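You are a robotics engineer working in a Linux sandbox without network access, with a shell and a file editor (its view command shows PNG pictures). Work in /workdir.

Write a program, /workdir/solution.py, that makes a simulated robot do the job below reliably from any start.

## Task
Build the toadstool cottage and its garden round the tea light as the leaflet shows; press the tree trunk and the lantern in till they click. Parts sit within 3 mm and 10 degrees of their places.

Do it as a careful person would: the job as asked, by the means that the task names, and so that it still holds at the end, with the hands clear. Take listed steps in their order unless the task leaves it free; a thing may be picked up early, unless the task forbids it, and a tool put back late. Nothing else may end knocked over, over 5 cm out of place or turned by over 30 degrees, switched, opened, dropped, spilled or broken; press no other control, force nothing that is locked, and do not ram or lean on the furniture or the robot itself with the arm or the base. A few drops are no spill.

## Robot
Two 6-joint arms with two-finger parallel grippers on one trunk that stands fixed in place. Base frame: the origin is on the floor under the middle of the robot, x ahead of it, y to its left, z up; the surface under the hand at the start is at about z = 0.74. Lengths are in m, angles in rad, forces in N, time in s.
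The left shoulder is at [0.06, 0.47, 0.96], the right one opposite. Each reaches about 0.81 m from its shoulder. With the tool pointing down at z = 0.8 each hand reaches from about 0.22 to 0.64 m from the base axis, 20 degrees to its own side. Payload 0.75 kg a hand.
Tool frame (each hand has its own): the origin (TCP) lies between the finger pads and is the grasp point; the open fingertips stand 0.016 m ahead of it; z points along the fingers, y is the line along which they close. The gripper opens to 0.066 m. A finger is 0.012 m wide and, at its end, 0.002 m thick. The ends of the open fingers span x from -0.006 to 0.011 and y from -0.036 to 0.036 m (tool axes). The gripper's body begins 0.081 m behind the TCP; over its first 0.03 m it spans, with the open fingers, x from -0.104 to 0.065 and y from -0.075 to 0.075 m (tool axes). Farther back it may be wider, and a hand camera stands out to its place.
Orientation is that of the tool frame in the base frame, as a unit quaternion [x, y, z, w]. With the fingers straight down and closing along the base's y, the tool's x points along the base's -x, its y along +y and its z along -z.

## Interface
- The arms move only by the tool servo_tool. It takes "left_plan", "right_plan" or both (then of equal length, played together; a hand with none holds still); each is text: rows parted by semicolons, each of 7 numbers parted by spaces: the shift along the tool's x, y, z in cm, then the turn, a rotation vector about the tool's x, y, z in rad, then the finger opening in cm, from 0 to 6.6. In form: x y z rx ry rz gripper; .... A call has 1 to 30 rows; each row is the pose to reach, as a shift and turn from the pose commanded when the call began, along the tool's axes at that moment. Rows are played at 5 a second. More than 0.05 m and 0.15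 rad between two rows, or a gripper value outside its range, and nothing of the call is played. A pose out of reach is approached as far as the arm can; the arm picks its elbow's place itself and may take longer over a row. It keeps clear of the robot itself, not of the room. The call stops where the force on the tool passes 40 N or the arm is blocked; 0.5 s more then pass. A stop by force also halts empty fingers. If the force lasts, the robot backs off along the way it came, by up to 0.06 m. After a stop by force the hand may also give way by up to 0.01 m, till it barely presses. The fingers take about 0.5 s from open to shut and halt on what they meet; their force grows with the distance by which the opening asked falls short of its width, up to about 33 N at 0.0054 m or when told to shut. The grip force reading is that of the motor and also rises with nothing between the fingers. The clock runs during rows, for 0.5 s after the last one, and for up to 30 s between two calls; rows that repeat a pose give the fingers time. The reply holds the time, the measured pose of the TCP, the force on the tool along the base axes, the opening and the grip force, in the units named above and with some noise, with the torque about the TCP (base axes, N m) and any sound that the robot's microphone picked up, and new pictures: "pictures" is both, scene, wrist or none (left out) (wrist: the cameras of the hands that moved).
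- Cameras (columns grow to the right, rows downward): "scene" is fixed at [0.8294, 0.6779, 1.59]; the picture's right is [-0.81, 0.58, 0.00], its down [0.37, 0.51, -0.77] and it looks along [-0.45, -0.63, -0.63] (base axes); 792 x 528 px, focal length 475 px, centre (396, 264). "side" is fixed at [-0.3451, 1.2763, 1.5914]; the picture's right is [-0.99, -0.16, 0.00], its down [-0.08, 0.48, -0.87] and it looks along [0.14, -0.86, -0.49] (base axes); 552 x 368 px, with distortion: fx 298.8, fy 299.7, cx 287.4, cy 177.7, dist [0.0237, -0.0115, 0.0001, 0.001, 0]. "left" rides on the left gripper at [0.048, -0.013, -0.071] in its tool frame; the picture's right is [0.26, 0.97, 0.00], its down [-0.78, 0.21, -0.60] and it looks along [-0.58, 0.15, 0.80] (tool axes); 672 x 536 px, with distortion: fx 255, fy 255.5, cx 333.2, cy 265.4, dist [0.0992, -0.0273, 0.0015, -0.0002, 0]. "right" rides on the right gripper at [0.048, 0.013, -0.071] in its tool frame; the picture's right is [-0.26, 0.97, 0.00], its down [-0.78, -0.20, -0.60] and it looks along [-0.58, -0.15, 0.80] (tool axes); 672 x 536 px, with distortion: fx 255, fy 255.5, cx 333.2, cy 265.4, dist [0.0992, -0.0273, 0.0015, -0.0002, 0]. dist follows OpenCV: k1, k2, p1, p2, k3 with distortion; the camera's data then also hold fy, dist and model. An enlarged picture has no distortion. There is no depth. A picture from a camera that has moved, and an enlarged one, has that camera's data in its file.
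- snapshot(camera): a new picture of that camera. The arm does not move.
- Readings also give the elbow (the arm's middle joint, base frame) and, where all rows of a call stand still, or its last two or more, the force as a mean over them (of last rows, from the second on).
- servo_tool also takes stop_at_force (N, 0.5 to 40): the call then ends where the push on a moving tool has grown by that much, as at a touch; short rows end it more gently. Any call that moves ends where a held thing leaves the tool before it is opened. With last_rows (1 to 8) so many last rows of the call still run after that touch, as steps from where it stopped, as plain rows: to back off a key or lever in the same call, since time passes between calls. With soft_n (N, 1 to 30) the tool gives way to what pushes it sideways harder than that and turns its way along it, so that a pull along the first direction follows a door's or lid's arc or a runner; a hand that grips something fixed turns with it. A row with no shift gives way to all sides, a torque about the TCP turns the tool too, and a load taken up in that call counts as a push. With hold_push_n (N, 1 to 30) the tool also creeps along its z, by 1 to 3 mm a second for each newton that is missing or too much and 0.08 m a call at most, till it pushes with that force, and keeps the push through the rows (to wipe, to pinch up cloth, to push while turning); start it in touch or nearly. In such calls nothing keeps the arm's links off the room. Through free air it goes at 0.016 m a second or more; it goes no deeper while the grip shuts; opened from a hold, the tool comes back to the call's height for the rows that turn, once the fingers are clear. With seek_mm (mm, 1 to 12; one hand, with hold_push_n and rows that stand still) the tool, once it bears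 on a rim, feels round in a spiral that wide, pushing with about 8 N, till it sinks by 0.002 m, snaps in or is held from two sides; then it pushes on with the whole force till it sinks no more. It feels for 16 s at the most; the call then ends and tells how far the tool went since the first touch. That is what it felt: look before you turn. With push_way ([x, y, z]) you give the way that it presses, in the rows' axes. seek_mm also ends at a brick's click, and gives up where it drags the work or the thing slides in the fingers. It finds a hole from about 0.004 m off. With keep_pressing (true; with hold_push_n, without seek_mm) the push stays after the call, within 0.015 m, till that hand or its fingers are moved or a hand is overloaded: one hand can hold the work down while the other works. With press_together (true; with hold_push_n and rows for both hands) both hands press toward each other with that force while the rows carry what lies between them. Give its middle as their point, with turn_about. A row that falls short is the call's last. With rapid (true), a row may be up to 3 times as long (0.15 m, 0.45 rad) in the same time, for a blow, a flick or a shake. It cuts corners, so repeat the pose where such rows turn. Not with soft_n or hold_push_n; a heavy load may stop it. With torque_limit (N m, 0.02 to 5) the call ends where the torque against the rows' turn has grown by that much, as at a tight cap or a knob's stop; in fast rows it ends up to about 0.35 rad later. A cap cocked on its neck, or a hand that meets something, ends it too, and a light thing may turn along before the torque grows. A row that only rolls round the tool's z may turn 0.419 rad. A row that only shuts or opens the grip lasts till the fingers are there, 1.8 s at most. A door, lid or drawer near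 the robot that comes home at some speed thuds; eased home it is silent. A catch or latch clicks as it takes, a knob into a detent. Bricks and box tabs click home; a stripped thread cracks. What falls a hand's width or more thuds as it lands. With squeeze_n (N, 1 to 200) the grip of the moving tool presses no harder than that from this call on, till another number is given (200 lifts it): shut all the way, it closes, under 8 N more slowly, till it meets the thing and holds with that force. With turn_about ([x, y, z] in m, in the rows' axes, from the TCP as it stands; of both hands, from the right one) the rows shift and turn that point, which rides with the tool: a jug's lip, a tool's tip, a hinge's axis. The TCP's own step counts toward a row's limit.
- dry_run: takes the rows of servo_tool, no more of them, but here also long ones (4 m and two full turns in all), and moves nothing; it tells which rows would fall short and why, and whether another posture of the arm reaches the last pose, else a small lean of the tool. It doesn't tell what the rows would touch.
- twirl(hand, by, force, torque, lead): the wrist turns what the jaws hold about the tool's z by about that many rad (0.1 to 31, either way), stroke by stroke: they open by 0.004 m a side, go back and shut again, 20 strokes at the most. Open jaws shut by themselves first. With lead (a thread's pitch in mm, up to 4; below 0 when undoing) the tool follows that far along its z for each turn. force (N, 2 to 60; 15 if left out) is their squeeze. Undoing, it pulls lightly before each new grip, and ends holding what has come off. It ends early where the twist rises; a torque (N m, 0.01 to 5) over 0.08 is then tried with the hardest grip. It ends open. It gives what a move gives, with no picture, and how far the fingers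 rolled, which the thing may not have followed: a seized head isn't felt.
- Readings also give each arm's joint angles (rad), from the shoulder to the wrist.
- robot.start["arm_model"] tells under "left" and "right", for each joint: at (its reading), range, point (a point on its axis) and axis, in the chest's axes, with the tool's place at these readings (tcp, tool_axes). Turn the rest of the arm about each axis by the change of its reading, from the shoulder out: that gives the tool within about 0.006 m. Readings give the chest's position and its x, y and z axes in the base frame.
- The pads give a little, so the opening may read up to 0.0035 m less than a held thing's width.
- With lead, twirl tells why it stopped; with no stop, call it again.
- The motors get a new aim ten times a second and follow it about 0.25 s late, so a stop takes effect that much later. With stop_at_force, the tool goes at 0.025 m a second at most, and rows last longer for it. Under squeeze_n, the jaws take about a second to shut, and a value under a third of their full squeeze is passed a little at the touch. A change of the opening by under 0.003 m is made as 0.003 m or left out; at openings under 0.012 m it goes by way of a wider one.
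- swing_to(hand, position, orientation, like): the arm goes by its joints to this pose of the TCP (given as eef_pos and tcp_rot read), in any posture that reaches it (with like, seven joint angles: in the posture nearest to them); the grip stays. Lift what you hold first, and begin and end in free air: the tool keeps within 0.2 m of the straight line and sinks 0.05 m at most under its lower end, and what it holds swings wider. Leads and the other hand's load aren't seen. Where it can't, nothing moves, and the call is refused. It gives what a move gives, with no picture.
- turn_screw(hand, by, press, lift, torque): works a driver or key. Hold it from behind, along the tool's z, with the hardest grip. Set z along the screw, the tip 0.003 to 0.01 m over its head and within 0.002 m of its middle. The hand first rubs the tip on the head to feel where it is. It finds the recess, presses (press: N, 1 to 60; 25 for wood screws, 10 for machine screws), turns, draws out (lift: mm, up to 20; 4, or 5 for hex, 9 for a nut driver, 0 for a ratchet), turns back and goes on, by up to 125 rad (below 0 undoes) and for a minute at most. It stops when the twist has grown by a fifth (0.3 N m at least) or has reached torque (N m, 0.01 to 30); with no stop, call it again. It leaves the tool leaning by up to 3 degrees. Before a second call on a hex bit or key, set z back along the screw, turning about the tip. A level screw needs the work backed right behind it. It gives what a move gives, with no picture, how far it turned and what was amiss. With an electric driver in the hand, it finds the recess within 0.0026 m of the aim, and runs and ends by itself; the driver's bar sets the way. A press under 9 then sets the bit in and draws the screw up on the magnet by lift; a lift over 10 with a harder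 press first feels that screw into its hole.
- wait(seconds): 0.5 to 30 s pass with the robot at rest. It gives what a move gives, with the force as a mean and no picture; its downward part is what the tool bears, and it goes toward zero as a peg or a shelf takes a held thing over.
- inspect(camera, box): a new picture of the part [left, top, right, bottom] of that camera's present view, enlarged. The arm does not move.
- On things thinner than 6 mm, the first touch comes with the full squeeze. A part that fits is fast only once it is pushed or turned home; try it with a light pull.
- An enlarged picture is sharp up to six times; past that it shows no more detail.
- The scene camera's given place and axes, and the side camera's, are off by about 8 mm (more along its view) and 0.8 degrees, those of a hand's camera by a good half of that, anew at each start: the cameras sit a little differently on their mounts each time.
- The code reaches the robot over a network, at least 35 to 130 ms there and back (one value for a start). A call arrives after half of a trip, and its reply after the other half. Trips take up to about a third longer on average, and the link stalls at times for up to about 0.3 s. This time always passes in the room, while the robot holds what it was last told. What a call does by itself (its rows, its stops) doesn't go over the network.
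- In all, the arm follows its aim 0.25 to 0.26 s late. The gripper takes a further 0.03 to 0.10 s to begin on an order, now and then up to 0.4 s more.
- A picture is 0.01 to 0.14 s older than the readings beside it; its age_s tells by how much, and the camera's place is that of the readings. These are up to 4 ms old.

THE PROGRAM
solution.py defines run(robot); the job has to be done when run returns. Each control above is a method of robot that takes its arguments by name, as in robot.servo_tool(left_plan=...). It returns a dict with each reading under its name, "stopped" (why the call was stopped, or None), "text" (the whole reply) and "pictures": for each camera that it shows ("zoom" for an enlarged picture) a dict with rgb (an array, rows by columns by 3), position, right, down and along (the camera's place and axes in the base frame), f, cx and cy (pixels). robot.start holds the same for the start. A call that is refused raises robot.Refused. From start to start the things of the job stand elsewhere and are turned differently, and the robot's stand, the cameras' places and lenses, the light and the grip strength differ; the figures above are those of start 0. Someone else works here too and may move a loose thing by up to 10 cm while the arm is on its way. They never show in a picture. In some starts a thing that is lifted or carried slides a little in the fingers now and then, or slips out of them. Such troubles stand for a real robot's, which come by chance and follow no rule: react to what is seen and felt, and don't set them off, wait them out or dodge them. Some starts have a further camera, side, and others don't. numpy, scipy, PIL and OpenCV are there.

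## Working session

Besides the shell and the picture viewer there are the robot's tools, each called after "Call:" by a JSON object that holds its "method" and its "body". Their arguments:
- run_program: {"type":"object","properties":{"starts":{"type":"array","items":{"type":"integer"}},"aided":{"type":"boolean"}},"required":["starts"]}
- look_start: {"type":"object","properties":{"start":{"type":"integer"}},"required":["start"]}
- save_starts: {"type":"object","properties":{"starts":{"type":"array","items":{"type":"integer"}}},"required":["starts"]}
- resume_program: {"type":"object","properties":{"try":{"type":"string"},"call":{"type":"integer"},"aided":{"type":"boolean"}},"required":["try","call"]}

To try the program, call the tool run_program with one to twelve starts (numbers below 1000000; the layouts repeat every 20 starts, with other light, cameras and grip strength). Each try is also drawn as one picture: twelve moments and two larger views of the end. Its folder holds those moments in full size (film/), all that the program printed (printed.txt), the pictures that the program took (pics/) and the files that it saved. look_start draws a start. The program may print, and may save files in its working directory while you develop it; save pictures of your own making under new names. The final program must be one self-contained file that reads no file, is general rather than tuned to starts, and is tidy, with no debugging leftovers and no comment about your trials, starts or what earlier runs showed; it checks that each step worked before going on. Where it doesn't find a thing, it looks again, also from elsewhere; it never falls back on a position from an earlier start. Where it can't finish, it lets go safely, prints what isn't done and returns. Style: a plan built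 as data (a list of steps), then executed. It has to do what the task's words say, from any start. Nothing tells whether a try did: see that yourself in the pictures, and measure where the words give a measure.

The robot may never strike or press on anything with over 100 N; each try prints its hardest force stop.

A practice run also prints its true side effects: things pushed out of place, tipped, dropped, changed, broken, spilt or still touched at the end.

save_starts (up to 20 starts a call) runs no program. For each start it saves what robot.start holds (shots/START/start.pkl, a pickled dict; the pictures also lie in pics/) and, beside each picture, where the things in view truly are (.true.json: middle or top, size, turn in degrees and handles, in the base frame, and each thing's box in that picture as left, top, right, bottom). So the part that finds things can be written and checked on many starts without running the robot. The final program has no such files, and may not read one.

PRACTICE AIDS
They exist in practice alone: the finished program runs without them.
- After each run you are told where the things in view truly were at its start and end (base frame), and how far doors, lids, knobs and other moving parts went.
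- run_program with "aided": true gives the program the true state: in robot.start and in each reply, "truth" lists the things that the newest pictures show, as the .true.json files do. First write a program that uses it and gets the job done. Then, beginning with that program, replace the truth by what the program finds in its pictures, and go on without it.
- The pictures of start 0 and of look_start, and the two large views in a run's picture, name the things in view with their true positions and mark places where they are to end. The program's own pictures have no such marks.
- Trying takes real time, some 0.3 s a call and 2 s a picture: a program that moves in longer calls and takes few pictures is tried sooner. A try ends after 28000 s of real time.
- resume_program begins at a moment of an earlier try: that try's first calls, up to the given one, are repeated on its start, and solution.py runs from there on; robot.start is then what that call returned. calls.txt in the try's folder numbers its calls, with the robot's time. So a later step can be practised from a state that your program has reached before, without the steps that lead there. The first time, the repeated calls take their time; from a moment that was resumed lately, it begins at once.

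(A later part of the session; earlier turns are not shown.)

```bash
cd /workdir && cat src/j_plan.py src/k_crew.py
```

```text
# ---------------------------------------------------------------- what goes where

@dataclass
class Step:
    part: str
    host: str               # the thing that takes the part
    seats: list             # a pose in the host's frame for each such part
    depth: float            # how far it slides along its own axis to get there
    drop: float = 0.0       # how far above its seat it may be let go
    click: bool = False


def seat(x, y, z, yaw=0.0):
    return pose(rot_z(yaw), np.array([x, y, z]) * MM)


SPOT_SEATS = [pose(rot_z(k * 90 * DEG)) @ seat(26.5, 0, 25.6) @ pose(rot_y(SPOT_LEAN)) @ seat(0.25, 0, -10.35) for k in range(4)]
WINDOW_SEATS = [seat(0, y, 22, 90 * DEG) for y in (-24.55, 24.55)]
FENCE_SEATS = [seat(*place, LAWN_TOP - 9.3, yaw) for place, yaw in FENCE_PLACES]

PLAN = [
    Step("tea light", "base", [seat(*PLINTH, LAWN_TOP)], 6 * MM, 3 * MM),
    Step("wall", "base", [seat(*PLINTH, LAWN_TOP)], 7 * MM, 2 * MM),
    Step("door", "wall", [seat(-24.55, 0, 6.4, 180 * DEG)], 43.6 * MM, 21 * MM),
    Step("window", "wall", WINDOW_SEATS, 28 * MM, 21 * MM),
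    Step("roof", "wall", [seat(0, 0, 43.1)], 7 * MM),
    Step("spot", "roof", SPOT_SEATS, 10.35 * MM, 3 * MM),
    Step("trunk", "base", [seat(*TREE_HOLE, LAWN_TOP - 11)], 11 * MM, click=True),
    Step("large tier", "trunk", [seat(0, 0, 30.9)], 42 * MM, 18 * MM),
    Step("medium tier", "trunk", [seat(0, 0, 46.6)], 26.2 * MM, 12 * MM),
    Step("small tier", "trunk", [seat(0, 0, 61.6)], 11.2 * MM, 3 * MM),
    Step("fence", "base", FENCE_SEATS, 9.3 * MM, 3 * MM),
    Step("lantern", "base", [seat(*LANTERN_HOLE, LAWN_TOP - 11.15)], 11.15 * MM, click=True),
]


# ---------------------------------------------------------------- choosing grips
# A leeway from 0 to 1 gives up more and more of the margins that a plan should have.

SPARE_TRAVEL = np.array([0.12, 0.055, 0.12, 0.12, 0.12, 0.12])      # of each joint


class Grasps:
    """Poses of the tool in a thing's frame, with the width between the fingers and a cost."""

    def __init__(self, shape, entries):
        self.shape = shape
        self.T, self.width, self.cost = (np.array(column) for column in zip(*entries))
        self.fitting = {}

    def fits(self, i):
        """Whether the shut fingers meet the thing with their tips first."""
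        if i not in self.fitting:
            thing = Body(self.shape, np.eye(4))
            self.fitting[i] = min(body.gap(thing, MM) for body in hand(self.T[i], self.width[i])) > -0.8 * MM
        return self.fitting[i]


@cache
def grasps_of(name):
    entries = []
    for point, axis, width, cost in KINDS[name].grips:
        for side in (1, -1) if KINDS[name].turns == 1 else (1,):
            y = side * np.array(axis, float)
            for angle in np.arange(0, 360, 7.5) * DEG:
                z = turn(y * angle) @ (FACE if y[2] else FOOT)
                R = np.c_[np.cross(y, z), y, z]
                entries.append((pose(R, np.array(point) * MM - R @ PAD), width * MM, cost))
    return Grasps(KINDS[name].shape, entries)


def strain(angles, leeway=0.0):
    """What a posture costs: little in the middle of the arm's reach, infinite where it won't do."""
    stretch, roll, pitch = angles[..., 2], np.abs(angles[..., 3]), angles[..., 4]
    fine = (np.minimum(angles - LOWEST, HIGHEST - angles) > SPARE_TRAVEL * (1 - 0.7 * leeway)).all(-1) & clears_stand(angles)
    fine &= (stretch > 0.55 - 0.15 * leeway) & (pitch > 0.25 - 0.1 * leeway) & (roll < 2.1 + 0.3 * leeway)
    cost = 3 * np.maximum(1.15 - stretch, 0) ** 2 + 8 * np.maximum(0.6 - pitch, 0) ** 2 + 0.15 * roll ** 2 + 0.03 * angles[..., 5] ** 2
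    return np.where(fine, cost, np.inf)


def headroom(world, tools, opening):
    """The heights of the fingers and of the palm above the mat or the table, for an array of tool poses."""
    tips = FINGER.points + np.multiply.outer(opening, (0, 0.5, 0))[..., None, :]
    heights = []
    for local in (np.concatenate([tips, tips * (1, -1, 1)], -2), PALM.points):
        points = local @ np.swapaxes(tools[:, :3, :3], 1, 2) + tools[:, None, :3, 3]
        heights.append((points[..., 2] - world.floor(points)).min(1))
    return heights


def room(bodies, obstacles, limit):
    return min([body.gap(other, limit) for body in bodies for other in obstacles], default=limit)


@dataclass
class Pose:
    """A pose at which a thing is taken or let go, so far above where it rests."""
    T: np.ndarray
    axis: np.ndarray        # along which it comes and goes
    run: float = 0.0        # how far along the axis the hand has to find its way
    drop: float = 0.0
    cost: float = 0.0
    final: bool = False     # whether it is the thing's seat


class Station:
    """What each grasp costs an arm for a thing at one of several poses; room round the hand is checked on demand."""

    def __init__(self, world, arm, thing, grasps, poses, leeway=0.0):
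        self.world, self.arm, self.thing, self.grasps = world, arm, thing, grasps
        self.least_room = 0.3 - 0.25 * leeway
        turns = [pose(rot_z(2 * np.pi * k / thing.kind.turns)) for k in range(thing.kind.turns)]
        self.poses = [replace(entry, T=entry.T @ T) for entry in poses for T in turns]
        self.tools = np.array([shifted(entry.T, entry.axis * entry.drop) for entry in self.poses])[:, None] @ grasps.T
        self.costs, self.openings = np.full(self.tools.shape[:2], np.inf), {}
        s, i = np.nonzero((self.tools[..., 2, 2] < 0.1 * leeway - 0.3) & (np.abs(self.tools[..., 2, 1]) < 0.5 + 0.1 * leeway))
        if len(s):
            tools = self.tools[s, i]
            tips, palm = headroom(world, tools, grasps.width[i] + 8 * MM)
            cost = strain(arm.calibration.angles(tools), leeway) + 1.2 * (1 + tools[:, 2, 2]) ** 2 * 4 + 4 * tools[:, 2, 1] ** 2
            cost += np.clip(1 - tips / (3 * MM), 0, 1) ** 2 + np.clip(1 - palm / 0.025, 0, 1) ** 2
            cost += np.array([entry.cost for entry in self.poses])[s]
            self.costs[s, i] = np.where((tips > (0.5 - leeway) * MM) & (palm > (6 - 3 * leeway) * MM), cost, np.inf)

    def check(self, s, i):
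        """Chooses how far the fingers open, and adds the cost of the room that this leaves."""
        entry, tool, width = self.poses[s], self.tools[s, i], self.grasps.width[i]
        self.openings[s, i], best = None, 0.0
        if self.grasps.fits(i):
            thing, obstacles = Body(self.thing.shape, entry.T), self.world.around(tool[:3, 3], 0.16, [self.thing])
            rises = np.arange(0, entry.run + 24 * MM, 7 * MM)
            for play in (11 * MM, 6.5 * MM):
                opening = min(max(width + play, 13 * MM), WIDE_OPEN)
                least = min(1.0, (opening - width) / (9 * MM))
                for rise in rises:
                    *tips, palm = hand(shifted(tool, entry.axis * rise), opening)
                    shut = fingers(shifted(tool, entry.axis * rise), width) if rise < 8 * MM and entry.run else []
                    wanted = 4 * MM + min(rise / 5, 2.5 * MM)
                    least = min(least, room(tips + shut, obstacles, wanted) / wanted, room(tips, [thing], 3 * MM) / (3 * MM))
                    if least > max(best, self.least_room) and rise in (rises[0], rises[-1]):
                        least = min(least, room([palm], [*obstacles, thing], 0.018) / 0.018)
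                    if least <= max(best, self.least_room):
                        break
                if least > max(best, self.least_room):
                    self.openings[s, i], best = opening, least
                if best > 0.72:
                    break
        else:
            self.costs[:, i] = np.inf
        self.costs[s, i] += 5 * (1 - best) ** 2 if best else np.inf


@dataclass
class Hold:
    pose: Pose
    tool: np.ndarray
    width: float
    opening: float


@dataclass
class Leg:
    """One grasp that takes a thing through some stations."""
    cost: float
    arm: Arm = None
    holds: list = ()


def cost_of(leg):
    return leg.cost


def best_leg(stations, limit=np.inf):
    grasps = stations[0].grasps
    for _ in range(1500):
        totals = grasps.cost + sum(station.costs.min(0) for station in stations)
        i = totals.argmin()
        if not totals[i] < limit:
            break
        chosen = [(station, station.costs[:, i].argmin()) for station in stations]
        unchecked = [(station, s) for station, s in chosen if (s, i) not in station.openings]
        if not unchecked:
            holds = [Hold(station.poses[s], station.tools[s, i], grasps.width[i], station.openings[s, i]) for station, s in chosen]
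            return Leg(totals[i], stations[0].arm, holds)
        station, s = unchecked[-1]
        station.check(s, i)
    return Leg(np.inf)


def seat_poses(step, seats):
    drops = np.linspace(0, step.drop, int(np.ceil(step.drop / (3 * MM))) + 1)
    return [Pose(T, T[:3, 2], step.depth - drop, drop, drop / 0.012, True) for T in seats for drop in drops]


def free_places(world, thing):
    """A few places on the mat where there is room to put a thing down and take it anew."""
    xs, ys = (np.arange(low + 0.05, high - 0.05, 0.015) for low, high in world.mat.T)
    places = np.array([(x, y, 0.005) for x in xs for y in ys])
    others = [other for other in world.things if other is not thing]
    free = np.min([other.shape.distance(apply(inverse(other.T), places)) for other in others], axis=0) - thing.shape.radius
    merit = np.minimum(free, 0.045) - 0.06 * np.abs(places[:, 0] - 0.38)
    return [places[(merit - 0.15 * np.abs(places[:, 1] - y)).argmax()] * (1, 1, 0) for y in (0.0, 0.14, -0.14)]


def layovers(world, thing, rests, drop=0.0, cost=0.0):
    """Poses in which a thing may be put down on the mat, with one of these directions of its own pointing down."""
    poses, kind = [], thing.kind
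    for place in free_places(world, thing):
        for rest in rests:
            for yaw in np.arange(0, 360 / kind.turns if rest == FOOT else 360, 30) * DEG:
                R = rot_z(yaw) @ shortest_turn(rest, -UP)
                T = pose(R, [*(place - R @ kind.shape.centre)[:2], -(kind.shape.points @ R[2]).min()])
                poses.append(Pose(T, UP, MM, drop, cost))
    return poses


def resting_poses(world, thing):
    """Poses in which a thing may be put down, the better ways first."""
    others = [rest for rest in thing.kind.rests if rest not in (FOOT, *thing.kind.layovers)]
    return layovers(world, thing, thing.kind.layovers), layovers(world, thing, others, cost=3.5)


def direct_leg(world, arms, thing, stops, leeway):
    """The best leg by either arm through one pose of each of the stops."""
    return min((best_leg([Station(world, arm, thing, grasps_of(thing.name), poses, leeway) for poses in stops]) for arm in arms), key=cost_of)


def first_leg(world, arms, thing, start, goals, leeway):
    """The leg that takes a thing from the start to one of the goals, or to a layover if that makes it easier."""
    grasps = grasps_of(thing.name)
    starts, ends = ([Station(world, arm, thing, grasps, poses, leeway) for arm in arms] for poses in ([start], goals))
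    best = min(map(best_leg, zip(starts, ends)), key=cost_of)
    if best.cost <= 4 + sum(min(best_leg([station], best.cost).cost for station in stations) for stations in (starts, ends)):
        return best
    for poses in resting_poses(world, thing):
        options = []
        for layover in poses:
            middles = [Station(world, arm, thing, grasps, [replace(layover, cost=1.5 + thing.moves)], leeway) for arm in arms]
            pairs = list(zip(starts, middles)), list(zip(middles, ends))
            options.append((sum(min((grasps.cost + a.costs.min(0) + b.costs.min(0)).min() for a, b in side) for side in pairs), pairs))
        for bound, pairs in sorted(options, key=lambda option: option[0])[:12]:
            if bound < best.cost - 0.3:
                there, on = (min((best_leg(pair, best.cost) for pair in side), key=cost_of) for side in pairs)
                best = min(best, replace(there, cost=there.cost + on.cost), key=cost_of)
        if best.holds:
            break
    return best


# ---------------------------------------------------------------- two arms that move about and look

# For the left arm, mirrored for the right: x, y, and the tool's azimuth, tilt and roll in degrees.
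SURVEY = [(0.3, 0.2, 60, 10, 60), (0.45, 0.25, 90, 25, 30), (0.55, 0.25, 30, 10, -60), (0.35, 0.35, -30, 10, -60),
          (0.3, 0.1, -60, 10, -30), (0.5, 0.05, -30, 40, 0), (0.55, 0.25, 0, 10, 60), (0.55, 0.35, -60, 10, 0),
          (0.5, 0.1, -120, 25, 0), (0.5, 0.15, -120, 10, 0), (0.4, 0.35, -120, 10, -60), (0.45, 0.4, -60, 40, 0)]
SURVEY_HEIGHT = 0.16
BASE_AREA = np.array([[0.33, -0.27], [0.72, 0.22]])
STOREY = 25 * MM            # the steps in which a way is raised till it is free
ARM_MARGIN = 35 * MM        # the room that one arm leaves the other


def column(aim, height):
    """Aims that lead straight up, or as nearly so as the arm can, till the tool is at this height."""
    aims = [aim]
    while len(aims) < 14 and forward(aims[-1])[2, 3] + SHOULDER_HEIGHT - MAT_HEIGHT < height:
        T = forward(aims[-1])
        higher = backward(shifted(T, STOREY * UP))
        straight = np.isfinite(strain(higher)) and np.abs(higher - aims[-1]).max() < 0.3
        aims.append(higher if straight else aims[-1] - np.eye(6)[1] * STOREY / norm(T[:2, 3]))
    return aims


@cache
def outlooks():
    """Axes of the tool, each with a vector from its camera to a point that it sees well."""
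    grid = np.meshgrid(np.arange(-180, 180, 20), (5, 20, 35, 50, 65), np.arange(-90, 91, 30), (-8, -35, -52), (0.12, 0.16, 0.2, 0.24, 0.29))
    *angles, sight, distance = (values.ravel() for values in grid)
    R = leaning(*np.multiply(angles, DEG))
    return R, (R @ spin(1, sight * DEG))[..., 2] * distance[:, None]


def promise(view, body, others):
    """The information on a body's pose that an enlarged picture from this view would give."""
    outline = visible_outline(view, body, others, 1.5)
    if outline is None:
        return np.zeros((6, 6))
    points, outward, _ = outline
    J = np.c_[np.cross(points - body.T[:3, 3], outward), outward]
    return 0.05 * J.T @ J / (0.2 * MM) ** 2


def doubt_of(information):
    """How far the foot of a thing may be off, with some regard to its lean."""
    covariance = np.linalg.inv(information + certainty(5 * DEG, 3 * MM))
    return np.sqrt(np.diag(covariance) @ [0.015 ** 2, 0.015 ** 2, 0.003 ** 2, 1, 1, 1])


class Crew:
    def __init__(self, robot):
        self.arms = [Arm(robot, side) for side in ("left", "right")]
        self.world, self.surveys = World(), 0
        self.random = np.random.default_rng(0)

    def other(self, arm):
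        return self.arms[arm is self.arms[0]]

    def is_free(self, arm, angles, margin, avoid=(), apart=ARM_MARGIN):
        """Whether the arm and its load have this much room at these readings, and stay so far apart from the other arm."""
        bodies = arm.bodies(angles, arm.opening if arm.held else WIDE_OPEN)
        tool = bodies[2].T
        bodies += [Body(arm.held.shape, tool @ arm.grip)] if arm.held else fingers(tool, 0.0)
        return (clears_stand(angles) and corners(*bodies)[:, 2].min() >= margin
                and room(bodies, self.world.around(tool[:3, 3], 0.25, [arm.held]), margin) >= margin
                and room(bodies, [*self.other(arm).bodies(), *avoid], apart) >= apart)

    def way(self, arm, goal, apart):
        """Rows that rise from the arm's aim over whatever stands before the goal, and rows that go on from there."""
        for height in np.arange(0.05, 0.33, STOREY):
            up, down = column(arm.aim, height), column(goal, height)[::-1]
            over = np.linspace(down[0], up[-1], int(1.5 * rows_between(np.array([up[-1], down[0]]))[0]) + 2)
            if all(self.is_free(arm, aim + sag(aim), 22 * MM, apart=apart) for aim in over):
                return eased(up), [*eased([up[-1], down[0]]), *eased(down)]
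        raise NoWay(f"there is no free way for the {arm.side} arm")

    def steady(self, arm):
        """Makes the arm's aim known again after a stop, in free air."""
        if not arm.aim_known:
            arm.play([arm.aim, *eased(column(arm.aim, 0.17))])
            arm.swing(arm.aim)

    def follow(self, arm, aims, span=None, apart=ARM_MARGIN, **options):
        """Finds a way to the first of these aims and plays them; the fingers go to the span once they are clear."""
        if np.isnan(aims).any():
            raise NoWay(f"a pose is out of the {arm.side} arm's reach")
        self.steady(arm)
        rise, rest = self.way(arm, aims[0], apart)
        if span not in (None, arm.span) and len(rise):
            arm.play(rise)
            rise = []
        arm.play([*rise, *rest, *aims[1:]], span, **options)

    def travel(self, arm, tool, axis=UP, **options):
        """Brings the tool to about this pose, coming down the axis."""
        self.follow(arm, arm.descent(tool, axis), **options)

    def park(self, arm):
        """Takes the arm to its rest; where room is short, it passes the other arm more closely."""
        if np.abs(arm.aim - REST).max() > 0.1:
            for apart in (ARM_MARGIN, 20 * MM):
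                with suppress(NoWay):
                    return self.follow(arm, [REST], apart=apart)
            self.follow(arm, [REST], apart=5 * MM)

    def look(self, arm, points):
        """A wide picture and an enlarged one round these points."""
        view = arm.look()
        view.screens = view.screens + self.other(arm).bodies()
        close = arm.enlarge(points)
        view.tints = close.tints = TINTS
        return [view, close]

    def watch(self, arm, body, first, avoid=()):
        """Takes the arm to where its camera adds most to what the first view tells of the body."""
        point, mount = apply(body.T, body.shape.centre * (1, 1, 0.7)), arm.calibration.mount
        others = self.world.screens(point, [body]) + self.other(arm).bodies()
        R, sights = outlooks()
        tools = np.tile(np.eye(4), (len(R), 1, 1))
        tools[:, :3, :3], tools[:, :3, 3] = R, point - sights - R @ mount[:3, 3]
        angles = arm.calibration.angles(tools)
        effort = 0.1 * strain(angles) + norm(sights) / 0.3
        rank = effort + (unit(sights) @ unit(point - first.eye)) ** 2 + self.random.random(len(R)) * 0.5
        chosen = np.nonzero(np.isfinite(rank) & (tools[:, 2, 3] > 0.03) & (point[2] - sights[:, 2] > 0.07))[0]
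        for probe in apply(body.T, self.random.choice(body.shape.wire, 8)):
            rank[chosen] += 0.3 * np.any([other.hides(probe, point - sights[chosen]) for other in others], axis=0)
        for obstacle in [*self.other(arm).bodies(), *avoid]:
            local = inverse(obstacle.T) @ tools[chosen]
            points = corners(*hand(np.eye(4), WIDE_OPEN)) @ np.swapaxes(local[:, :3, :3], 1, 2) + local[:, None, :3, 3]
            chosen = chosen[obstacle.shape.distance(points.reshape(-1, 3)).reshape(points.shape[:2]).min(1) > ARM_MARGIN]
        known, options = promise(first, body, others), []
        for i in chosen[np.argsort(rank[chosen])]:
            if self.is_free(arm, angles[i], 23 * MM, avoid):
                doubt = doubt_of(known + promise(arm.foresee(tools[i]), body, others))
                options.append((np.log(doubt) + 0.6 * effort[i], i))
                if len(options) == 40:
                    break
        for _, i in sorted(options):
            with suppress(NoWay):
                return self.follow(arm, [angles[i] - sag(angles[i])] * 4, WIDE_OPEN, pictures="wrist")
        raise NoWay(f"the {arm.side} arm has no place to look from")

    def measure(self, thing, views, doubt, earlier=()):
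        """Fits a thing to new views and earlier ones, starting from about where it should be, and moves it there."""
        others, prior, middle = self.world.screens(thing.centre, [thing]), certainty(*doubt), pose(p=thing.shape.centre)
        best = fit_body(thing.shape, thing.T, [*earlier, *views], prior, others=others)
        for k, step in enumerate(self.random.normal(size=(24, 6)) * np.repeat(doubt, 3)):
            if k < 6 or best.score < CLEAR:
                origin, scale, reaches = (thing.T, 1.5, (5, 3, 2, 1, 0.6)) if k % 2 else (best.T, 0.5, (2, 1, 0.6, 0.6))
                start = nudged(origin @ middle, step * scale) @ inverse(middle)
                best = max(best, fit_body(thing.shape, start, [*earlier, *views], prior, reaches, others, thing.T), key=evidence)
        if fit_body(thing.shape, best.T, views, certainty(0.3 * DEG, 0.2 * MM), (0.6,), others).score < DOUBTFUL:
            raise Mishap(f"the {thing.name} is not where it was expected")
        self.world.move(thing, thing.kind.nearest(best.T, thing.T))
        return best

    def anchor(self, views, thing):
        """Shifts the views from one camera till they show the thing just where it is."""
        others = self.world.screens(thing.centre, [thing])
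        seen = fit_body(thing.shape, thing.T, views, certainty(0.1 * DEG, 0.5 * MM), (1, 0.6), others).T
        for view in views:
            view.T = thing.T @ inverse(seen) @ view.T

    def tour(self, arm):
        """Pictures from all over the arm's side of the mat; every later tour takes them from somewhat different places."""
        views = []
        for entry in SURVEY:
            x, y, azimuth, tilt, roll = entry + self.random.uniform(-1, 1, 5) * (0.03, 0.04, 25, 5, 20) * (self.surveys > 0)
            R = leaning(-arm.sign * azimuth * DEG, tilt * DEG, -arm.sign * roll * DEG)
            aims = [backward(pose(R, np.array([x, -arm.sign * y, MAT_HEIGHT + SURVEY_HEIGHT + rise]) - arm.socket)) for rise in (0, 0.03, 0.06)]
            for aim in aims:
                if np.isfinite(aim).all() and self.is_free(arm, aim + sag(aim), 22 * MM):
                    with suppress(NoWay):
                        self.follow(arm, [aim] * 3, WIDE_OPEN, pictures="wrist")
                        views.append(arm.look())
                        break
        self.park(arm)
        return [arm.locate(view) for view in views]

    def agree_on_origin(self, tours):
        """Makes both arms count the grid's cells from one origin, by where each of them sees the base."""
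        worlds = World(), World()
        for world, views in zip(worlds, tours):
            world.find("base", 1, Volume(views, BASE_AREA, 0.025), views)
            if not world.things:
                raise Mishap("the base has not been found")
        apart = worlds[0].things[0].T[:3, 3] - worlds[1].things[0].T[:3, 3]
        self.arms[1].calibration.shift(np.round(apart / CELL) * CELL * (1, 1, 0))
        for view in tours[1]:
            self.arms[1].locate(view)

    def survey(self):
        """Looks over the whole mat, and brings the world up to date."""
        tours = [self.tour(arm) for arm in self.arms]
        self.surveys += 1
        if not self.world.things:
            self.agree_on_origin(tours)
        views = tours[0] + tours[1]
        volume = Volume(views, WORKSPACE)
        if not self.world.things:
            mat = volume.mat()
            self.world = World(mat, volume.leaflets(mat[1, 0] + 0.01))
        self.world.update(volume, views)
        for view in views:
            view.blurs.clear()
```

```bash
cd /workdir && cat src/l_work.py; cat dev/x_debug.py
```

```text
# ---------------------------------------------------------------- taking and placing

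SQUEEZE, FULL_SQUEEZE, CLICK_FORCE = 20, 200, 31
# How far a thing may be turned and shifted from where it is expected.
UNSEEN, IN_HAND, STEADY = (15 * DEG, 2 * MM), (6 * DEG, 2 * MM), (0.7 * DEG, 0.7 * MM)
SEATED, TOLERATED = (12 * DEG, 2.3 * MM), (15 * DEG, 3 * MM)
HOVER = 4.5 * MM        # how far over the mouth of its seat a part is lined up
UNCLICKED = 0.7 * MM    # a part that has not clicked stands higher than this over its seat
ROUNDS = 16


class Surprise(Mishap):
    """A closer look has shown a thing to lie otherwise than it was planned for."""


class Handler(Crew):
    def study(self, arm, thing, hold, doubt):
        """Adds a close look to what is known of a loose thing."""
        views = self.look(arm, corners(thing))
        self.measure(thing, views, doubt, thing.views)
        thing.views = thing.views[-6:] + views[1:]
        if thing.strays(hold.pose.T, 7 * DEG, 3 * MM):
            raise Surprise(f"the {thing.name} lies otherwise than it seemed")

    def line_up(self, arm, goal, axis):
        """Brings the point between the fingertips to the goal, as the camera sees it; gives where it has got to."""
        for attempt in range(6):
            pad = arm.view.tool @ pose(p=PAD)
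            step = difference(goal, pad)
            step[:3] *= norm(step[:3]) > (1.5 + 0.5 * attempt) * DEG
            if not step[:3].any() and norm(sideways(step[3:], axis)) < (0.9 + 0.15 * attempt) * MM and norm(step[3:]) < 5 * MM:
                return pad[:3, 3]
            arm.settle(step, pad[:3, 3], axis, 0.7 * MM)
            arm.look()
        raise Mishap(f"the {arm.side} hand can't be lined up")

    def grasp(self, arm, thing, hold):
        """Looks at a thing from two sides, and shuts the fingers on it."""
        grasp, axis = inverse(thing.T) @ hold.tool, hold.pose.axis
        rise = axis * ((corners(thing) @ axis).max() - (corners(*fingers(hold.tool, hold.opening)) @ axis).min() + 6 * MM)
        self.park(self.other(arm))
        self.watch(arm, thing, arm.foresee(shifted(hold.tool, rise)))
        self.study(arm, thing, hold, UNSEEN)
        self.travel(arm, shifted(thing.T @ grasp, rise + 2 * MM * axis), axis, span=hold.opening, pictures="wrist")
        self.study(arm, thing, hold, UNSEEN)
        lead = np.zeros(3)
        for attempt in range(5):
            goal = shifted(thing.T @ grasp @ pose(p=PAD), lead)
            pad = self.line_up(arm, shifted(goal, rise), axis)
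            arm.slide(goal[:3, 3] - pad, pad, 4 * MM, pictures="wrist")
            self.measure(thing, self.look(arm, corners(thing)), (1 * DEG, 0.7 * MM))
            miss = apply(thing.T @ grasp, PAD) - apply(arm.view.tool, PAD)
            if norm(miss) < (2 + 0.3 * attempt) * MM:
                break
            lead += np.clip(0.6 * miss, -1.5 * MM, 1.5 * MM)
            arm.slide(rise, pad, 4 * MM, pictures="wrist")
            arm.look()
        else:
            raise Mishap(f"the fingers don't get round the {thing.name}")
        grip, thing.views = inverse(arm.view.tool) @ thing.T, []
        arm.play([arm.aim] * 3, span=0, squeeze_n=SQUEEZE)
        if not -4.5 * MM < arm.opening - hold.width < 3 * MM:
            arm.play([arm.aim] * 3, span=hold.opening)
            raise Mishap(f"the fingers have not closed on the {thing.name}")
        arm.held, arm.grip, arm.width = thing, grip, arm.opening

    def lift(self, arm, axis):
        arm.slide(axis * 35 * MM, arm.held.centre, 4 * MM, pictures="wrist")
        self.check_grip(arm, self.look(arm, corners(arm.held)), (3 * DEG, 1.5 * MM))

    def check_grip(self, arm, views, doubt=IN_HAND):
        arm.held.T = arm.view.tool @ arm.grip
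        self.measure(arm.held, views, doubt)
        arm.grip = inverse(arm.view.tool) @ arm.held.T

    def hold_for(self, arm, poses):
        """How the hand can bring what it holds to one of these poses."""
        grasps = Grasps(arm.held.shape, [(inverse(arm.grip), min(arm.opening + 1.5 * MM, WIDE_OPEN - 8 * MM), 0.0)])
        grasps.fitting[0] = True
        leg = best_leg([Station(self.world, arm, arm.held, grasps, poses, leeway=1.0)])
        if not leg.holds:
            raise NoWay(f"the {arm.held.name} can't be put there as it is held")
        return leg.holds[0]

    def let_go(self, arm, hold):
        thing, arm.held = arm.held, None
        arm.play([arm.aim] * 3, span=hold.opening)
        arm.slide(hold.pose.axis * 25 * MM, thing.centre, 4 * MM, pictures="wrist")

    def put_down(self, arm, poses):
        thing, hold = arm.held, self.hold_for(arm, poses)
        self.park(self.other(arm))
        self.travel(arm, shifted(hold.tool, 10 * MM * UP), pictures="wrist")
        with suppress(Mishap):
            self.check_grip(arm, self.look(arm, corners(thing)))
        lowest = corners(thing, *fingers(arm.tool, arm.opening))[:, 2].min()
        arm.slide(-UP * (lowest + 1 * MM), thing.centre)
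        self.let_go(arm, hold)
        thing.T, thing.moves = shifted(thing.T, -UP * corners(thing)[:, 2].min()), thing.moves + 1


class Fitting:
    """Brings the part in an arm's hand into its seat, while the other arm's camera watches."""

    def __init__(self, crew, arm, step, hold):
        self.crew, self.arm, self.step, self.hold = crew, arm, step, hold
        self.part, self.host = arm.held, crew.world.named(step.host)[0]
        self.seat, self.planned = inverse(self.host.T) @ hold.pose.T, arm.grip
        for listener in crew.arms:
            listener.heard = ""

    @property
    def goal(self):
        return self.part.kind.nearest(self.host.T @ self.seat, self.part.T)

    @property
    def axis(self):
        return self.goal[:3, 2]

    @property
    def foot(self):
        return self.part.T[:3, 3]

    @property
    def height(self):
        return (self.foot - self.goal[:3, 3]) @ self.axis

    @property
    def entered(self):
        return self.height < self.step.depth - 2 * MM and norm(sideways(self.foot - self.goal[:3, 3], self.axis)) < 2.5 * MM

    @property
    def clicked(self):
        return any(sound in arm.heard for arm in self.crew.arms for sound in ("snap", "click"))

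    def sight(self):
        """Measures the host and the part from both hands."""
        crew, points = self.crew, corners(self.part, Body(self.part.shape, self.goal))
        own, other = crew.look(self.arm, points), crew.look(crew.other(self.arm), points)
        crew.measure(self.host, own + other, STEADY)
        crew.anchor(own, self.host)
        crew.anchor(other, self.host)
        if self.arm.held:
            crew.check_grip(self.arm, own + other)
        else:
            crew.measure(self.part, own + other, IN_HAND)

    def arrive(self):
        crew, arm, hold = self.crew, self.arm, self.hold
        crew.park(crew.other(arm))
        if not self.entered:
            crew.travel(arm, shifted(hold.tool, self.axis * (hold.pose.run + HOVER + 4 * MM)), self.axis)
        swept = [body for rise in (0, hold.pose.run + 30 * MM) for body in hand(shifted(hold.tool, self.axis * rise), hold.opening)]
        crew.watch(crew.other(arm), self.part, arm.foresee(arm.tool), swept)
        self.sight()

    def enter(self):
        """Lines the part up over the mouth of its seat and lowers it, till it has gone in."""
        arm, depth, failures = self.arm, self.step.depth, 0
        for attempt in range(14):
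            if self.entered:
                return
            if self.part.strays(arm.view.tool @ self.planned, 9 * DEG, 3 * MM):
                raise Mishap(f"the {self.part.name} has shifted in the fingers")
            miss = difference(shifted(self.goal, self.axis * (depth + HOVER)), self.part.T)
            miss[:3] *= norm(miss[:3]) > (1.5 + 0.25 * attempt) * DEG
            if miss[:3].any() or norm(sideways(miss[3:], self.axis)) > (0.6 + 0.05 * attempt) * MM or self.height < depth + 0.7 * MM:
                dither = sideways(self.crew.random.normal(size=3), self.axis) * min(failures * 0.15, 0.5) * MM
                arm.settle(miss + np.r_[0, 0, 0, dither], self.foot, self.axis, 0.45 * MM)
            else:
                over = arm.aim
                arm.slide(self.axis * (depth - 4.5 * MM - self.height), self.foot, pictures="wrist")
                self.sight()
                if self.entered:
                    return
                arm.play(arm.approach(over, self.axis))
                failures += 1
            self.sight()
        raise Mishap(f"the {self.part.name} doesn't go into its seat")

    def push(self, most):
        """Presses along the axis with a growing force, till there is a click or the force is reached; then eases off."""
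        arm, lag = self.arm, self.arm.aim - self.arm.angles
        for force in np.linspace(0, most, int(most / 4) + 2)[1:]:
            if not self.clicked:
                arm.press(-self.axis * force, self.foot)
        arm.play([*eased([arm.aim, arm.angles + lag]), arm.angles + lag])

    def lower(self):
        """Takes the part down as far as the fingers may go."""
        drop = self.hold.pose.drop
        if self.height > drop + 0.5 * MM:
            self.arm.slide(self.axis * (drop - 1.5 * MM - self.height), self.foot, pictures="wrist")
            self.sight()
        if self.step.click:
            self.arm.play([self.arm.aim] * 2, squeeze_n=FULL_SQUEEZE)
            self.push(CLICK_FORCE)
        elif self.height > drop + 1.5 * MM:
            self.push(8)

    def poke(self):
        """Presses on a part that has stuck on its way, with the fingers closed so far that they bear on its top."""
        arm, span = self.arm, max(self.hold.width - 8 * MM, 0)
        rises = np.arange(-25, 30) * MM
        clear = [room(fingers(shifted(arm.tool, self.axis * rise), span), [self.part], MM) > 0 for rise in rises]
        touch = rises[max((k for k, free in enumerate(clear) if not free), default=0)]
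        arm.slide(self.axis * max(touch + 4 * MM, 0), self.foot)
        arm.play([arm.aim] * 3, span=span)
        arm.slide(self.axis * (min(touch, -4 * MM) - min(self.height, self.hold.pose.drop)), self.foot)
        self.push(6)
        arm.slide(self.axis * 20 * MM, self.foot, 4 * MM, pictures="wrist")
        self.sight()

    def check(self):
        """Looks whether the part that has been let go sits in its seat, and helps it down if it has stuck."""
        part, held_at = self.part, self.part.T
        try:
            part.T = self.goal
            self.sight()
        except Mishap:
            part.T = held_at
            self.sight()
        if self.step.click and not self.clicked and self.height > UNCLICKED:
            raise Mishap(f"the {part.name} has not clicked")
        if part.strays(self.goal, *SEATED) and self.entered and self.height > 0:
            self.poke()
        if part.strays(self.goal, *SEATED):
            raise Mishap(f"the {part.name} is not in its seat")
        part.T, part.host = part.kind.nearest(part.T, self.host.T @ self.seat), self.host

    def run(self):
        try:
            self.arrive()
            self.enter()
        except Mishap:
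            if self.step.click and self.entered:
                self.crew.let_go(self.arm, self.hold)
            elif self.height < self.step.depth + 2 * HOVER:
                with suppress(Mishap):
                    self.arm.slide(self.axis * (max(self.step.depth - self.height, 0) + 12 * MM), self.foot, 4 * MM)
            raise
        try:
            self.lower()
        finally:
            self.crew.let_go(self.arm, self.hold)
        self.check()


class Builder(Handler):
    def host_of(self, step):
        """The thing that takes the step's parts, if it is ready for them."""
        return next((thing for thing in self.world.named(step.host) if thing.host or thing.name == "base"), None)

    def loose(self, step):
        return [part for part in self.world.named(step.part) if not part.host]

    def lacking(self, step):
        return len(step.seats) - sum(bool(part.host) for part in self.world.named(step.part))

    def vacancies(self, step):
        if not self.host_of(step):
            raise Mishap(f"the {step.host} has not been found")
        taken = [part.T[:3, 3] for part in self.world.named(step.part) if part.host]
        return [T for T in self.host_of(step).T @ step.seats if all(norm(place - T[:3, 3]) > 8 * MM for place in taken)]

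    def take_stock(self, plan):
        """Counts as built just those parts that sit in their seats."""
        for step in plan:
            host = self.host_of(step)
            for part in self.world.named(step.part):
                limits = TOLERATED if part.host else SEATED
                sits = host and not all(part.strays(host.T @ T, *limits) for T in step.seats)
                part.host = host if sits and (part.host or not step.click) else None

    def is_lodged(self, part, step):
        """Whether a loose part sticks in one of the step's seats."""
        feet = [apply(inverse(T), part.T[:3, 3]) for T in self.vacancies(step) if angle_between(T[:3, 2], part.T[:3, 2]) < 20 * DEG]
        return any(norm(foot[:2]) < 2.5 * MM and -3 * MM < foot[2] < step.depth - 2 * MM for foot in feet)

    def start_of(self, part, step):
        return Pose(part.T, part.T[:3, 2] if self.is_lodged(part, step) else UP)

    def choose(self, step, poses):
        """A loose part of the step, and the leg that takes it to one of the poses or on the way there."""
        loose = sorted(self.loose(step), key=lambda part: (not self.is_lodged(part, step), -abs(part.centre[1])))
        for leeway, by_stages, part in product((0.0, 0.5, 0.9), (False, True), loose):
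            start, leeway = self.start_of(part, step), max(leeway, 0.5 * bool(part.moves))
            leg = (direct_leg(self.world, self.arms, part, [[start], sum(resting_poses(self.world, part), [])], leeway) if by_stages
                   else first_leg(self.world, self.arms, part, start, poses, leeway))
            if leg.holds and not (by_stages and part.moves > 2 * leeway):
                return part, leg
        raise Mishap(f"there is no way to take the {step.part} to its place" if loose else f"the {step.part} has not been found")

    def fetch(self, step, poses):
        """Takes a loose part of the step into a hand that can bring it to one of the poses, and gives that arm."""
        for _ in range(6):
            part, leg = self.choose(step, poses)
            arm, (start, end) = leg.arm, leg.holds
            with suppress(Surprise):
                self.grasp(arm, part, start)
                if step.click and self.is_lodged(part, step):
                    return arm
                self.lift(arm, start.pose.axis)
                if end.pose.final:
                    return arm
                self.put_down(arm, [end.pose])
        raise Mishap(f"the {step.part} can't be taken in the right way")

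    def gather(self, plan):
        """Moves those parts to freer places that the growing cottage would shut off."""
        future = World(self.world.mat, self.world.leaflets)
        future.things = list(self.world.things)
        for step in plan:
            for part in self.loose(step):
                start = [Pose(part.T, UP)]
                later = direct_leg(future, self.arms, part, [start], 0.0).cost
                if later > 3 and later > 2.5 + direct_leg(self.world, self.arms, part, [start], 0.5).cost:
                    leg = direct_leg(self.world, self.arms, part, [start, sum(resting_poses(self.world, part), [])], 0.5)
                    if leg.holds and part.moves < 2:
                        self.grasp(leg.arm, part, leg.holds[0])
                        self.lift(leg.arm, UP)
                        self.put_down(leg.arm, [leg.holds[1].pose])
            if future.named(step.host):
                future.things += [Thing(step.part, T) for T in future.named(step.host)[-1].T @ step.seats]

    def build(self, step):
        """Puts one more of the step's parts in."""
        poses = seat_poses(step, self.vacancies(step))
        arm = self.fetch(step, poses)
        for tries_left in (3, 2, 1, 0):
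            try:
                return Fitting(self, arm, step, self.hold_for(arm, poses)).run()
            except Mishap as mishap:
                if not (tries_left and arm.holds) or isinstance(mishap, NoWay):
                    raise
                print(f"Once more, as {mishap}.")

    def recover(self):
        """Gets both hands empty and clear."""
        for arm in self.arms:
            if arm.holds:
                as_held = [tuple(-arm.held.T[2, :3]), tuple(arm.grip[2, :3])]
                self.put_down(arm, sum(resting_poses(self.world, arm.held), layovers(self.world, arm.held, as_held, 8 * MM, 7.0)))
            arm.held = None
        for arm in sorted(self.arms, key=lambda arm: -arm.tool[2, 3]):
            try:
                self.park(arm)
            except NoWay:
                arm.swing(REST)

    def work(self, plan):
        """Looks over the mat and builds what is lacking, till a look shows that nothing is."""
        for _ in range(ROUNDS):
            try:
                self.recover()
                self.survey()
                self.take_stock(plan)
                if not any(map(self.lacking, plan)):
                    return
                self.gather(plan)
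                for step in plan:
                    while self.lacking(step):
                        self.build(step)
            except Mishap as mishap:
                print(f"Looking anew, as {mishap}.")
        with suppress(Mishap):
            self.recover()


def run(robot):
    builder = Builder(robot)
    builder.work(PLAN)
    undone = [step.part for step in PLAN if builder.lacking(step)]
    print(f"Not done: {', '.join(undone)}." if undone else "The cottage and its garden are built.")

import traceback, os, copy
DBG=dict(n=0,robot=None,t0=time.time())
def P(*a): print(f"[{DBG['robot'].n-1}]",*a,flush=True)
def mmdeg(d): return 'd(%5.1f %5.1f %5.1f)mm (%5.1f %5.1f %5.1f)deg'%(*(d[3:]*1e3),*(d[:3]/DEG))
def overlay(view,bodies,others,label):
    im=view.rgb[:,:,::-1].copy()
    for b in bodies:
        e=find_edges(view,b,1e-3,others)
        if e is not None:
            for p,s,ql in zip(view.project(e.points),e.support,e.quality):
                cv2.circle(im,tuple(np.int32(p*8)),11,(0,255,0) if s>0.5 else (0,200,255) if s>0.25 else (0,0,255) if ql>0.25 else (255,0,255),-1,cv2.LINE_AA,3)
    im=cv2.resize(im,(504,402),interpolation=cv2.INTER_AREA); cv2.putText(im,label,(5,20),0,0.6,(0,0,255),2); return im
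def wrap(cls,name):
    def deco(f):
        old=getattr(cls,name); setattr(cls,name,lambda s,*a,**k:f(old,s,*a,**k))
    return deco
@wrap(Crew,'measure')
def _(old,s,thing,views,*a,**k):
    T0=thing.T.copy(); fit=None
    try: fit=old(s,thing,views,*a,**k)
    finally:
        DBG['n']+=1; n=DBG['n']; others=s.world.screens(thing.centre,[thing])
        zs=[v for v in views if v.lens is None][-2:] if thing.name!='base' else views[-4:][::2]
        zs=zs if len(zs)>1 else views[-2:]
        if fit: P(f'  m{n} {thing.name} s={fit.score:.2f} n={fit.count}',mmdeg(difference(thing.T,T0)),'doubt %.2f'%(doubt_of(fit.information)*1e3)) if thing.host is None and thing.name!='base' or fit.score<0.6 or norm(difference(thing.T,T0)[3:])>0.4e-3 else 0
        else: P(f'  m{n} {thing.name} FAILED')
        cv2.imwrite(f'm{n:03d}.jpg',np.hstack([overlay(v,[thing],others,f'm{n} {thing.name}') for v in zs]),[1,85])
        note(DBG['robot'],'measure',n=n,name=thing.name,T0=T0,T=thing.T,views=[(v.T,getattr(v,'call',None)) for v in views],world=[(t.name,t.T) for t in s.world.things],screens=[[(b.shape is FINGER,b.shape is PALM,b.T) for b in v.screens] for v in views],balance=[v.balance for v in views])
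    return fit
@wrap(Crew,'anchor')
def _(old,s,views,thing):
    T0=views[0].T; old(s,views,thing); d=apply(views[0].T@inverse(T0),thing.centre)-thing.centre; d=d@T0[:3,:3]
    if norm(d[:2])>0.25e-3: P('    anchor',d*1e3)
@wrap(Fitting,'sight')
def _(old,s):
    old(s); d=difference(s.part.T,s.goal); P('    height %.1f aside %.2f turn %.1f'%(s.height*1e3,norm(sideways(d[3:],s.axis))*1e3,norm(d[:3])/DEG))
@wrap(Arm,'press')
def _(old,s,force,point):
    p0=apply(s.tool,PAD); old(s,force,point); P('  press',force,'F',s.force,'M',s.torque,'moved',(apply(s.tool,PAD)-p0)*1e3,'lag',(s.aim-s.angles+sag(s.angles))*1e3)
@wrap(Arm,'correct')
def _(old,s,*a):
    DBG['corr']=DBG.get('corr',0)+1; old(s,*a)
@wrap(Arm,'settle')
def _(old,s,step,point,axis,tol):
    DBG['corr']=0; local=apply(inverse(s.tool),point); old(s,step,point,axis,tol); P('  settle',s.side,mmdeg(step),'x%d'%DBG['corr'],'left',(point+step[3:]-apply(s.tool,local))*1e3)
@wrap(Arm,'slide')
def _(old,s,shift,point,*a,**k):
    local=apply(inverse(s.tool),point); old(s,shift,point,*a,**k); P('  slide',s.side,shift*1e3,'short',(point+shift-apply(s.tool,local))*1e3,'F',s.force)
@wrap(Arm,'play')
def _(old,s,aims,span=None,**k):
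    try: old(s,aims,span,**k)
    finally:
        extra={a:b for a,b in s.reply.items() if 'sound' in a or 'heard' in a}
        lines=[l for l in s.reply['text'].splitlines() if not l.startswith(('clock','left_','right_','chest','stops so far','left j','right j'))]
        if lines or extra: P('  TEXT',lines,extra)
    if span is not None and span==0: P('  fingers',s.side,'span %.1f opening %.1f'%(span*1e3,s.opening*1e3),'grip',s.reply[s.side+'_gripper_force'])
@wrap(Arm,'look')
def _(old,s):
    v=old(s)
    if len(s.calibration.samples)>11 and (not v.sighting or not v.sighting.placed): P('  look',s.side,'NO GRID' if not v.sighting else 'unplaced')
    return v
@wrap(View,'__init__')
def _(old,s,picture,T):
    old(s,picture,T); s.call=picture.get('call')
@wrap(Handler,'grasp')
def _(old,s,arm,thing,hold):
    P('PICK',thing.name,arm.side,thing.centre*1e3,'tilt %.0f'%np.degrees(np.arccos(min(1,-hold.tool[2,2]))),'w %.1f open %.1f'%(hold.width*1e3,hold.opening*1e3),'q',arm.calibration.angles(hold.tool))
    try: old(s,arm,thing,hold)
    except Surprise as e: P('SURPRISE',e); raise
    P('  held',mmdeg(difference(arm.grip,inverse(hold.tool)@hold.pose.T@pose(inverse(hold.pose.T)[:3,:3]@hold.pose.T[:3,:3]))) if thing.kind.turns==1 else '', 'pad in thing',apply(inverse(arm.grip),PAD)*1e3)
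@wrap(Handler,'hold_for')
def _(old,s,arm,poses):
    h=old(s,arm,poses); P('PLACE',arm.held.name,h.pose.T[:3,3]*1e3,'tilt %.0f drop %.0f open %.1f'%(np.degrees(np.arccos(min(1,-h.tool[2,2]))),h.pose.drop*1e3,h.opening*1e3),'q',arm.calibration.angles(h.tool)); return h
def state_of(b):
    things=b.world.things
    st=DBG['robot'].start; first={k:v for k,v in st.items() if k!='pictures'}|dict(pictures={c:{a:v for a,v in p.items() if a!='rgb'} for c,p in st['pictures'].items()})
    return dict(first=first,call=DBG['robot'].last_move,things=[(t.name,t.T,things.index(t.host) if t.host else None) for t in things],mat=b.world.mat,leaflets=[x.shape.points for x in b.world.leaflets],
        arms=[dict(aim=a.aim,aim_known=a.aim_known,pull=a.pull,span=a.span,mat_colours=a.mat_colours,cal=a.calibration.__dict__|dict(samples=[x.__dict__ for x in a.calibration.samples])) for a in b.arms])
def restore(b,st):
    b.world=World(st['mat'],[Body(Shape([solid('white',p/MM)]),np.eye(4)) for p in st['leaflets']]); b.world.things=[Thing(n,T) for n,T,_ in st['things']]
    for t,(_,_,h) in zip(b.world.things,st['things']): t.host=None if h is None else b.world.things[h]
    for a,d in zip(b.arms,st['arms']):
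        cal=d.pop('cal'); a.__dict__.update(d); a.calibration.__dict__.update(cal); a.calibration.samples=[Sighting(**x) for x in cal['samples']]
@wrap(Builder,'build')
def _(old,s,step):
    before=[t for t in s.world.things if t.host]; k=len(before)
    if not os.path.exists(f'state{k:02d}.pkl') or k==0: pickle.dump(state_of(s),open(f'state{k:02d}.pkl','wb'))
    P('=====',k,step.part,'real %.0f'%(time.time()-DBG['t0']),'clock',max(a.reply['clock'] for a in s.arms)); old(s,step)
    pickle.dump(state_of(s),open(f'state{k+1:02d}.pkl','wb'))
    for t in s.world.named(step.part):
        if t.host and t not in before:
            d=min((difference(inverse(t.host.T)@t.T,t.kind.nearest(T,inverse(t.host.T)@t.T)) for T in step.seats),key=lambda d:norm(d[3:])); P('SEATED',t.name,mmdeg(d))
@wrap(World,'update')
def _(old,s,*a):
    T0={t:t.T for t in s.things}; old(s,*a)
    P('CONFIRM',DBG.pop('conf',[]))
    P('SURVEY new:',[(t.name,np.round(t.centre*1e3).tolist()) for t in s.things if t not in T0] if T0 else len(s.things),'lack',[k for k in KINDS if len(s.named(k))<KINDS[k].count],'moved',[(t.name,round(float(norm(t.T[:3,3]-T0[t][:3,3]))*1e3,1)) for t in s.things if t in T0 and norm(t.T[:3,3]-T0[t][:3,3])>1.5e-3])
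@wrap(Builder,'recover')
def _(old,s):
    if DBG.get('skip'): DBG['skip']-=1
    else: old(s)
@wrap(Crew,'survey')
def _(old,s):
    if DBG.get('skip'): DBG['skip']-=1; return
    DBG['rounds']=DBG.get('rounds',0)+1
    if DBG['rounds']>MAXROUNDS: raise RuntimeError('too many rounds')
    old(s)
_fb=fit_body
@wrap(World,'confirm')
def _(old,s,thing,views):
    global fit_body
    T0=thing.T; got=[]
    fit_body=lambda *a,**k:(got.append(_fb(*a,**k)),got[-1])[1]
    try: r=old(s,thing,views)
    finally: fit_body=_fb
    if thing.host or not r: DBG.setdefault('conf',[]).append('%s %.2f/%d %.1f'%(thing.name,got[0].score,got[0].count,norm(got[0].T[:3,3]-T0[:3,3])*1e3))
    return r
MAXROUNDS=6
_run=run
RESUME=None; UNTIL=99
def run(robot):
    DBG['robot']=robot=Logged(robot)
    try:
        if RESUME is None and UNTIL==99: _run(robot)
        else:
            if RESUME:
                first=pickle.load(open(f'/workdir/runs/{RESUME[0]}/state{RESUME[1]:02d}.pkl','rb')).get('first') or pickle.load(open(f'/workdir/runs/{RESUME[0]}/log.pkl','rb'))[3]
                for c,p in first['pictures'].items(): p['rgb']=np.zeros((536,672,3),'u1')
                now=robot.start; robot.start=first; b=Builder(robot)
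                for a in b.arms: a.read(now)
                restore(b,pickle.load(open(f'/workdir/runs/{RESUME[0]}/state{RESUME[1]:02d}.pkl','rb'))); b.surveys=1
            else: b=Builder(robot)
            if RESUME: DBG['skip']=2
            b.work(PLAN[:UNTIL]); P('UNDONE',[st.part for st in PLAN if b.lacking(st)])
    except Exception as e: print(''.join(l for l in traceback.format_tb(e.__traceback__) if 'in _\n' not in l and 'lambda' not in l and 'in run' not in l).replace('~','').replace('^',''),repr(e))
    P('END real %.0f'%(time.time()-DBG['t0']))
    print(' '*1500+'.')
```

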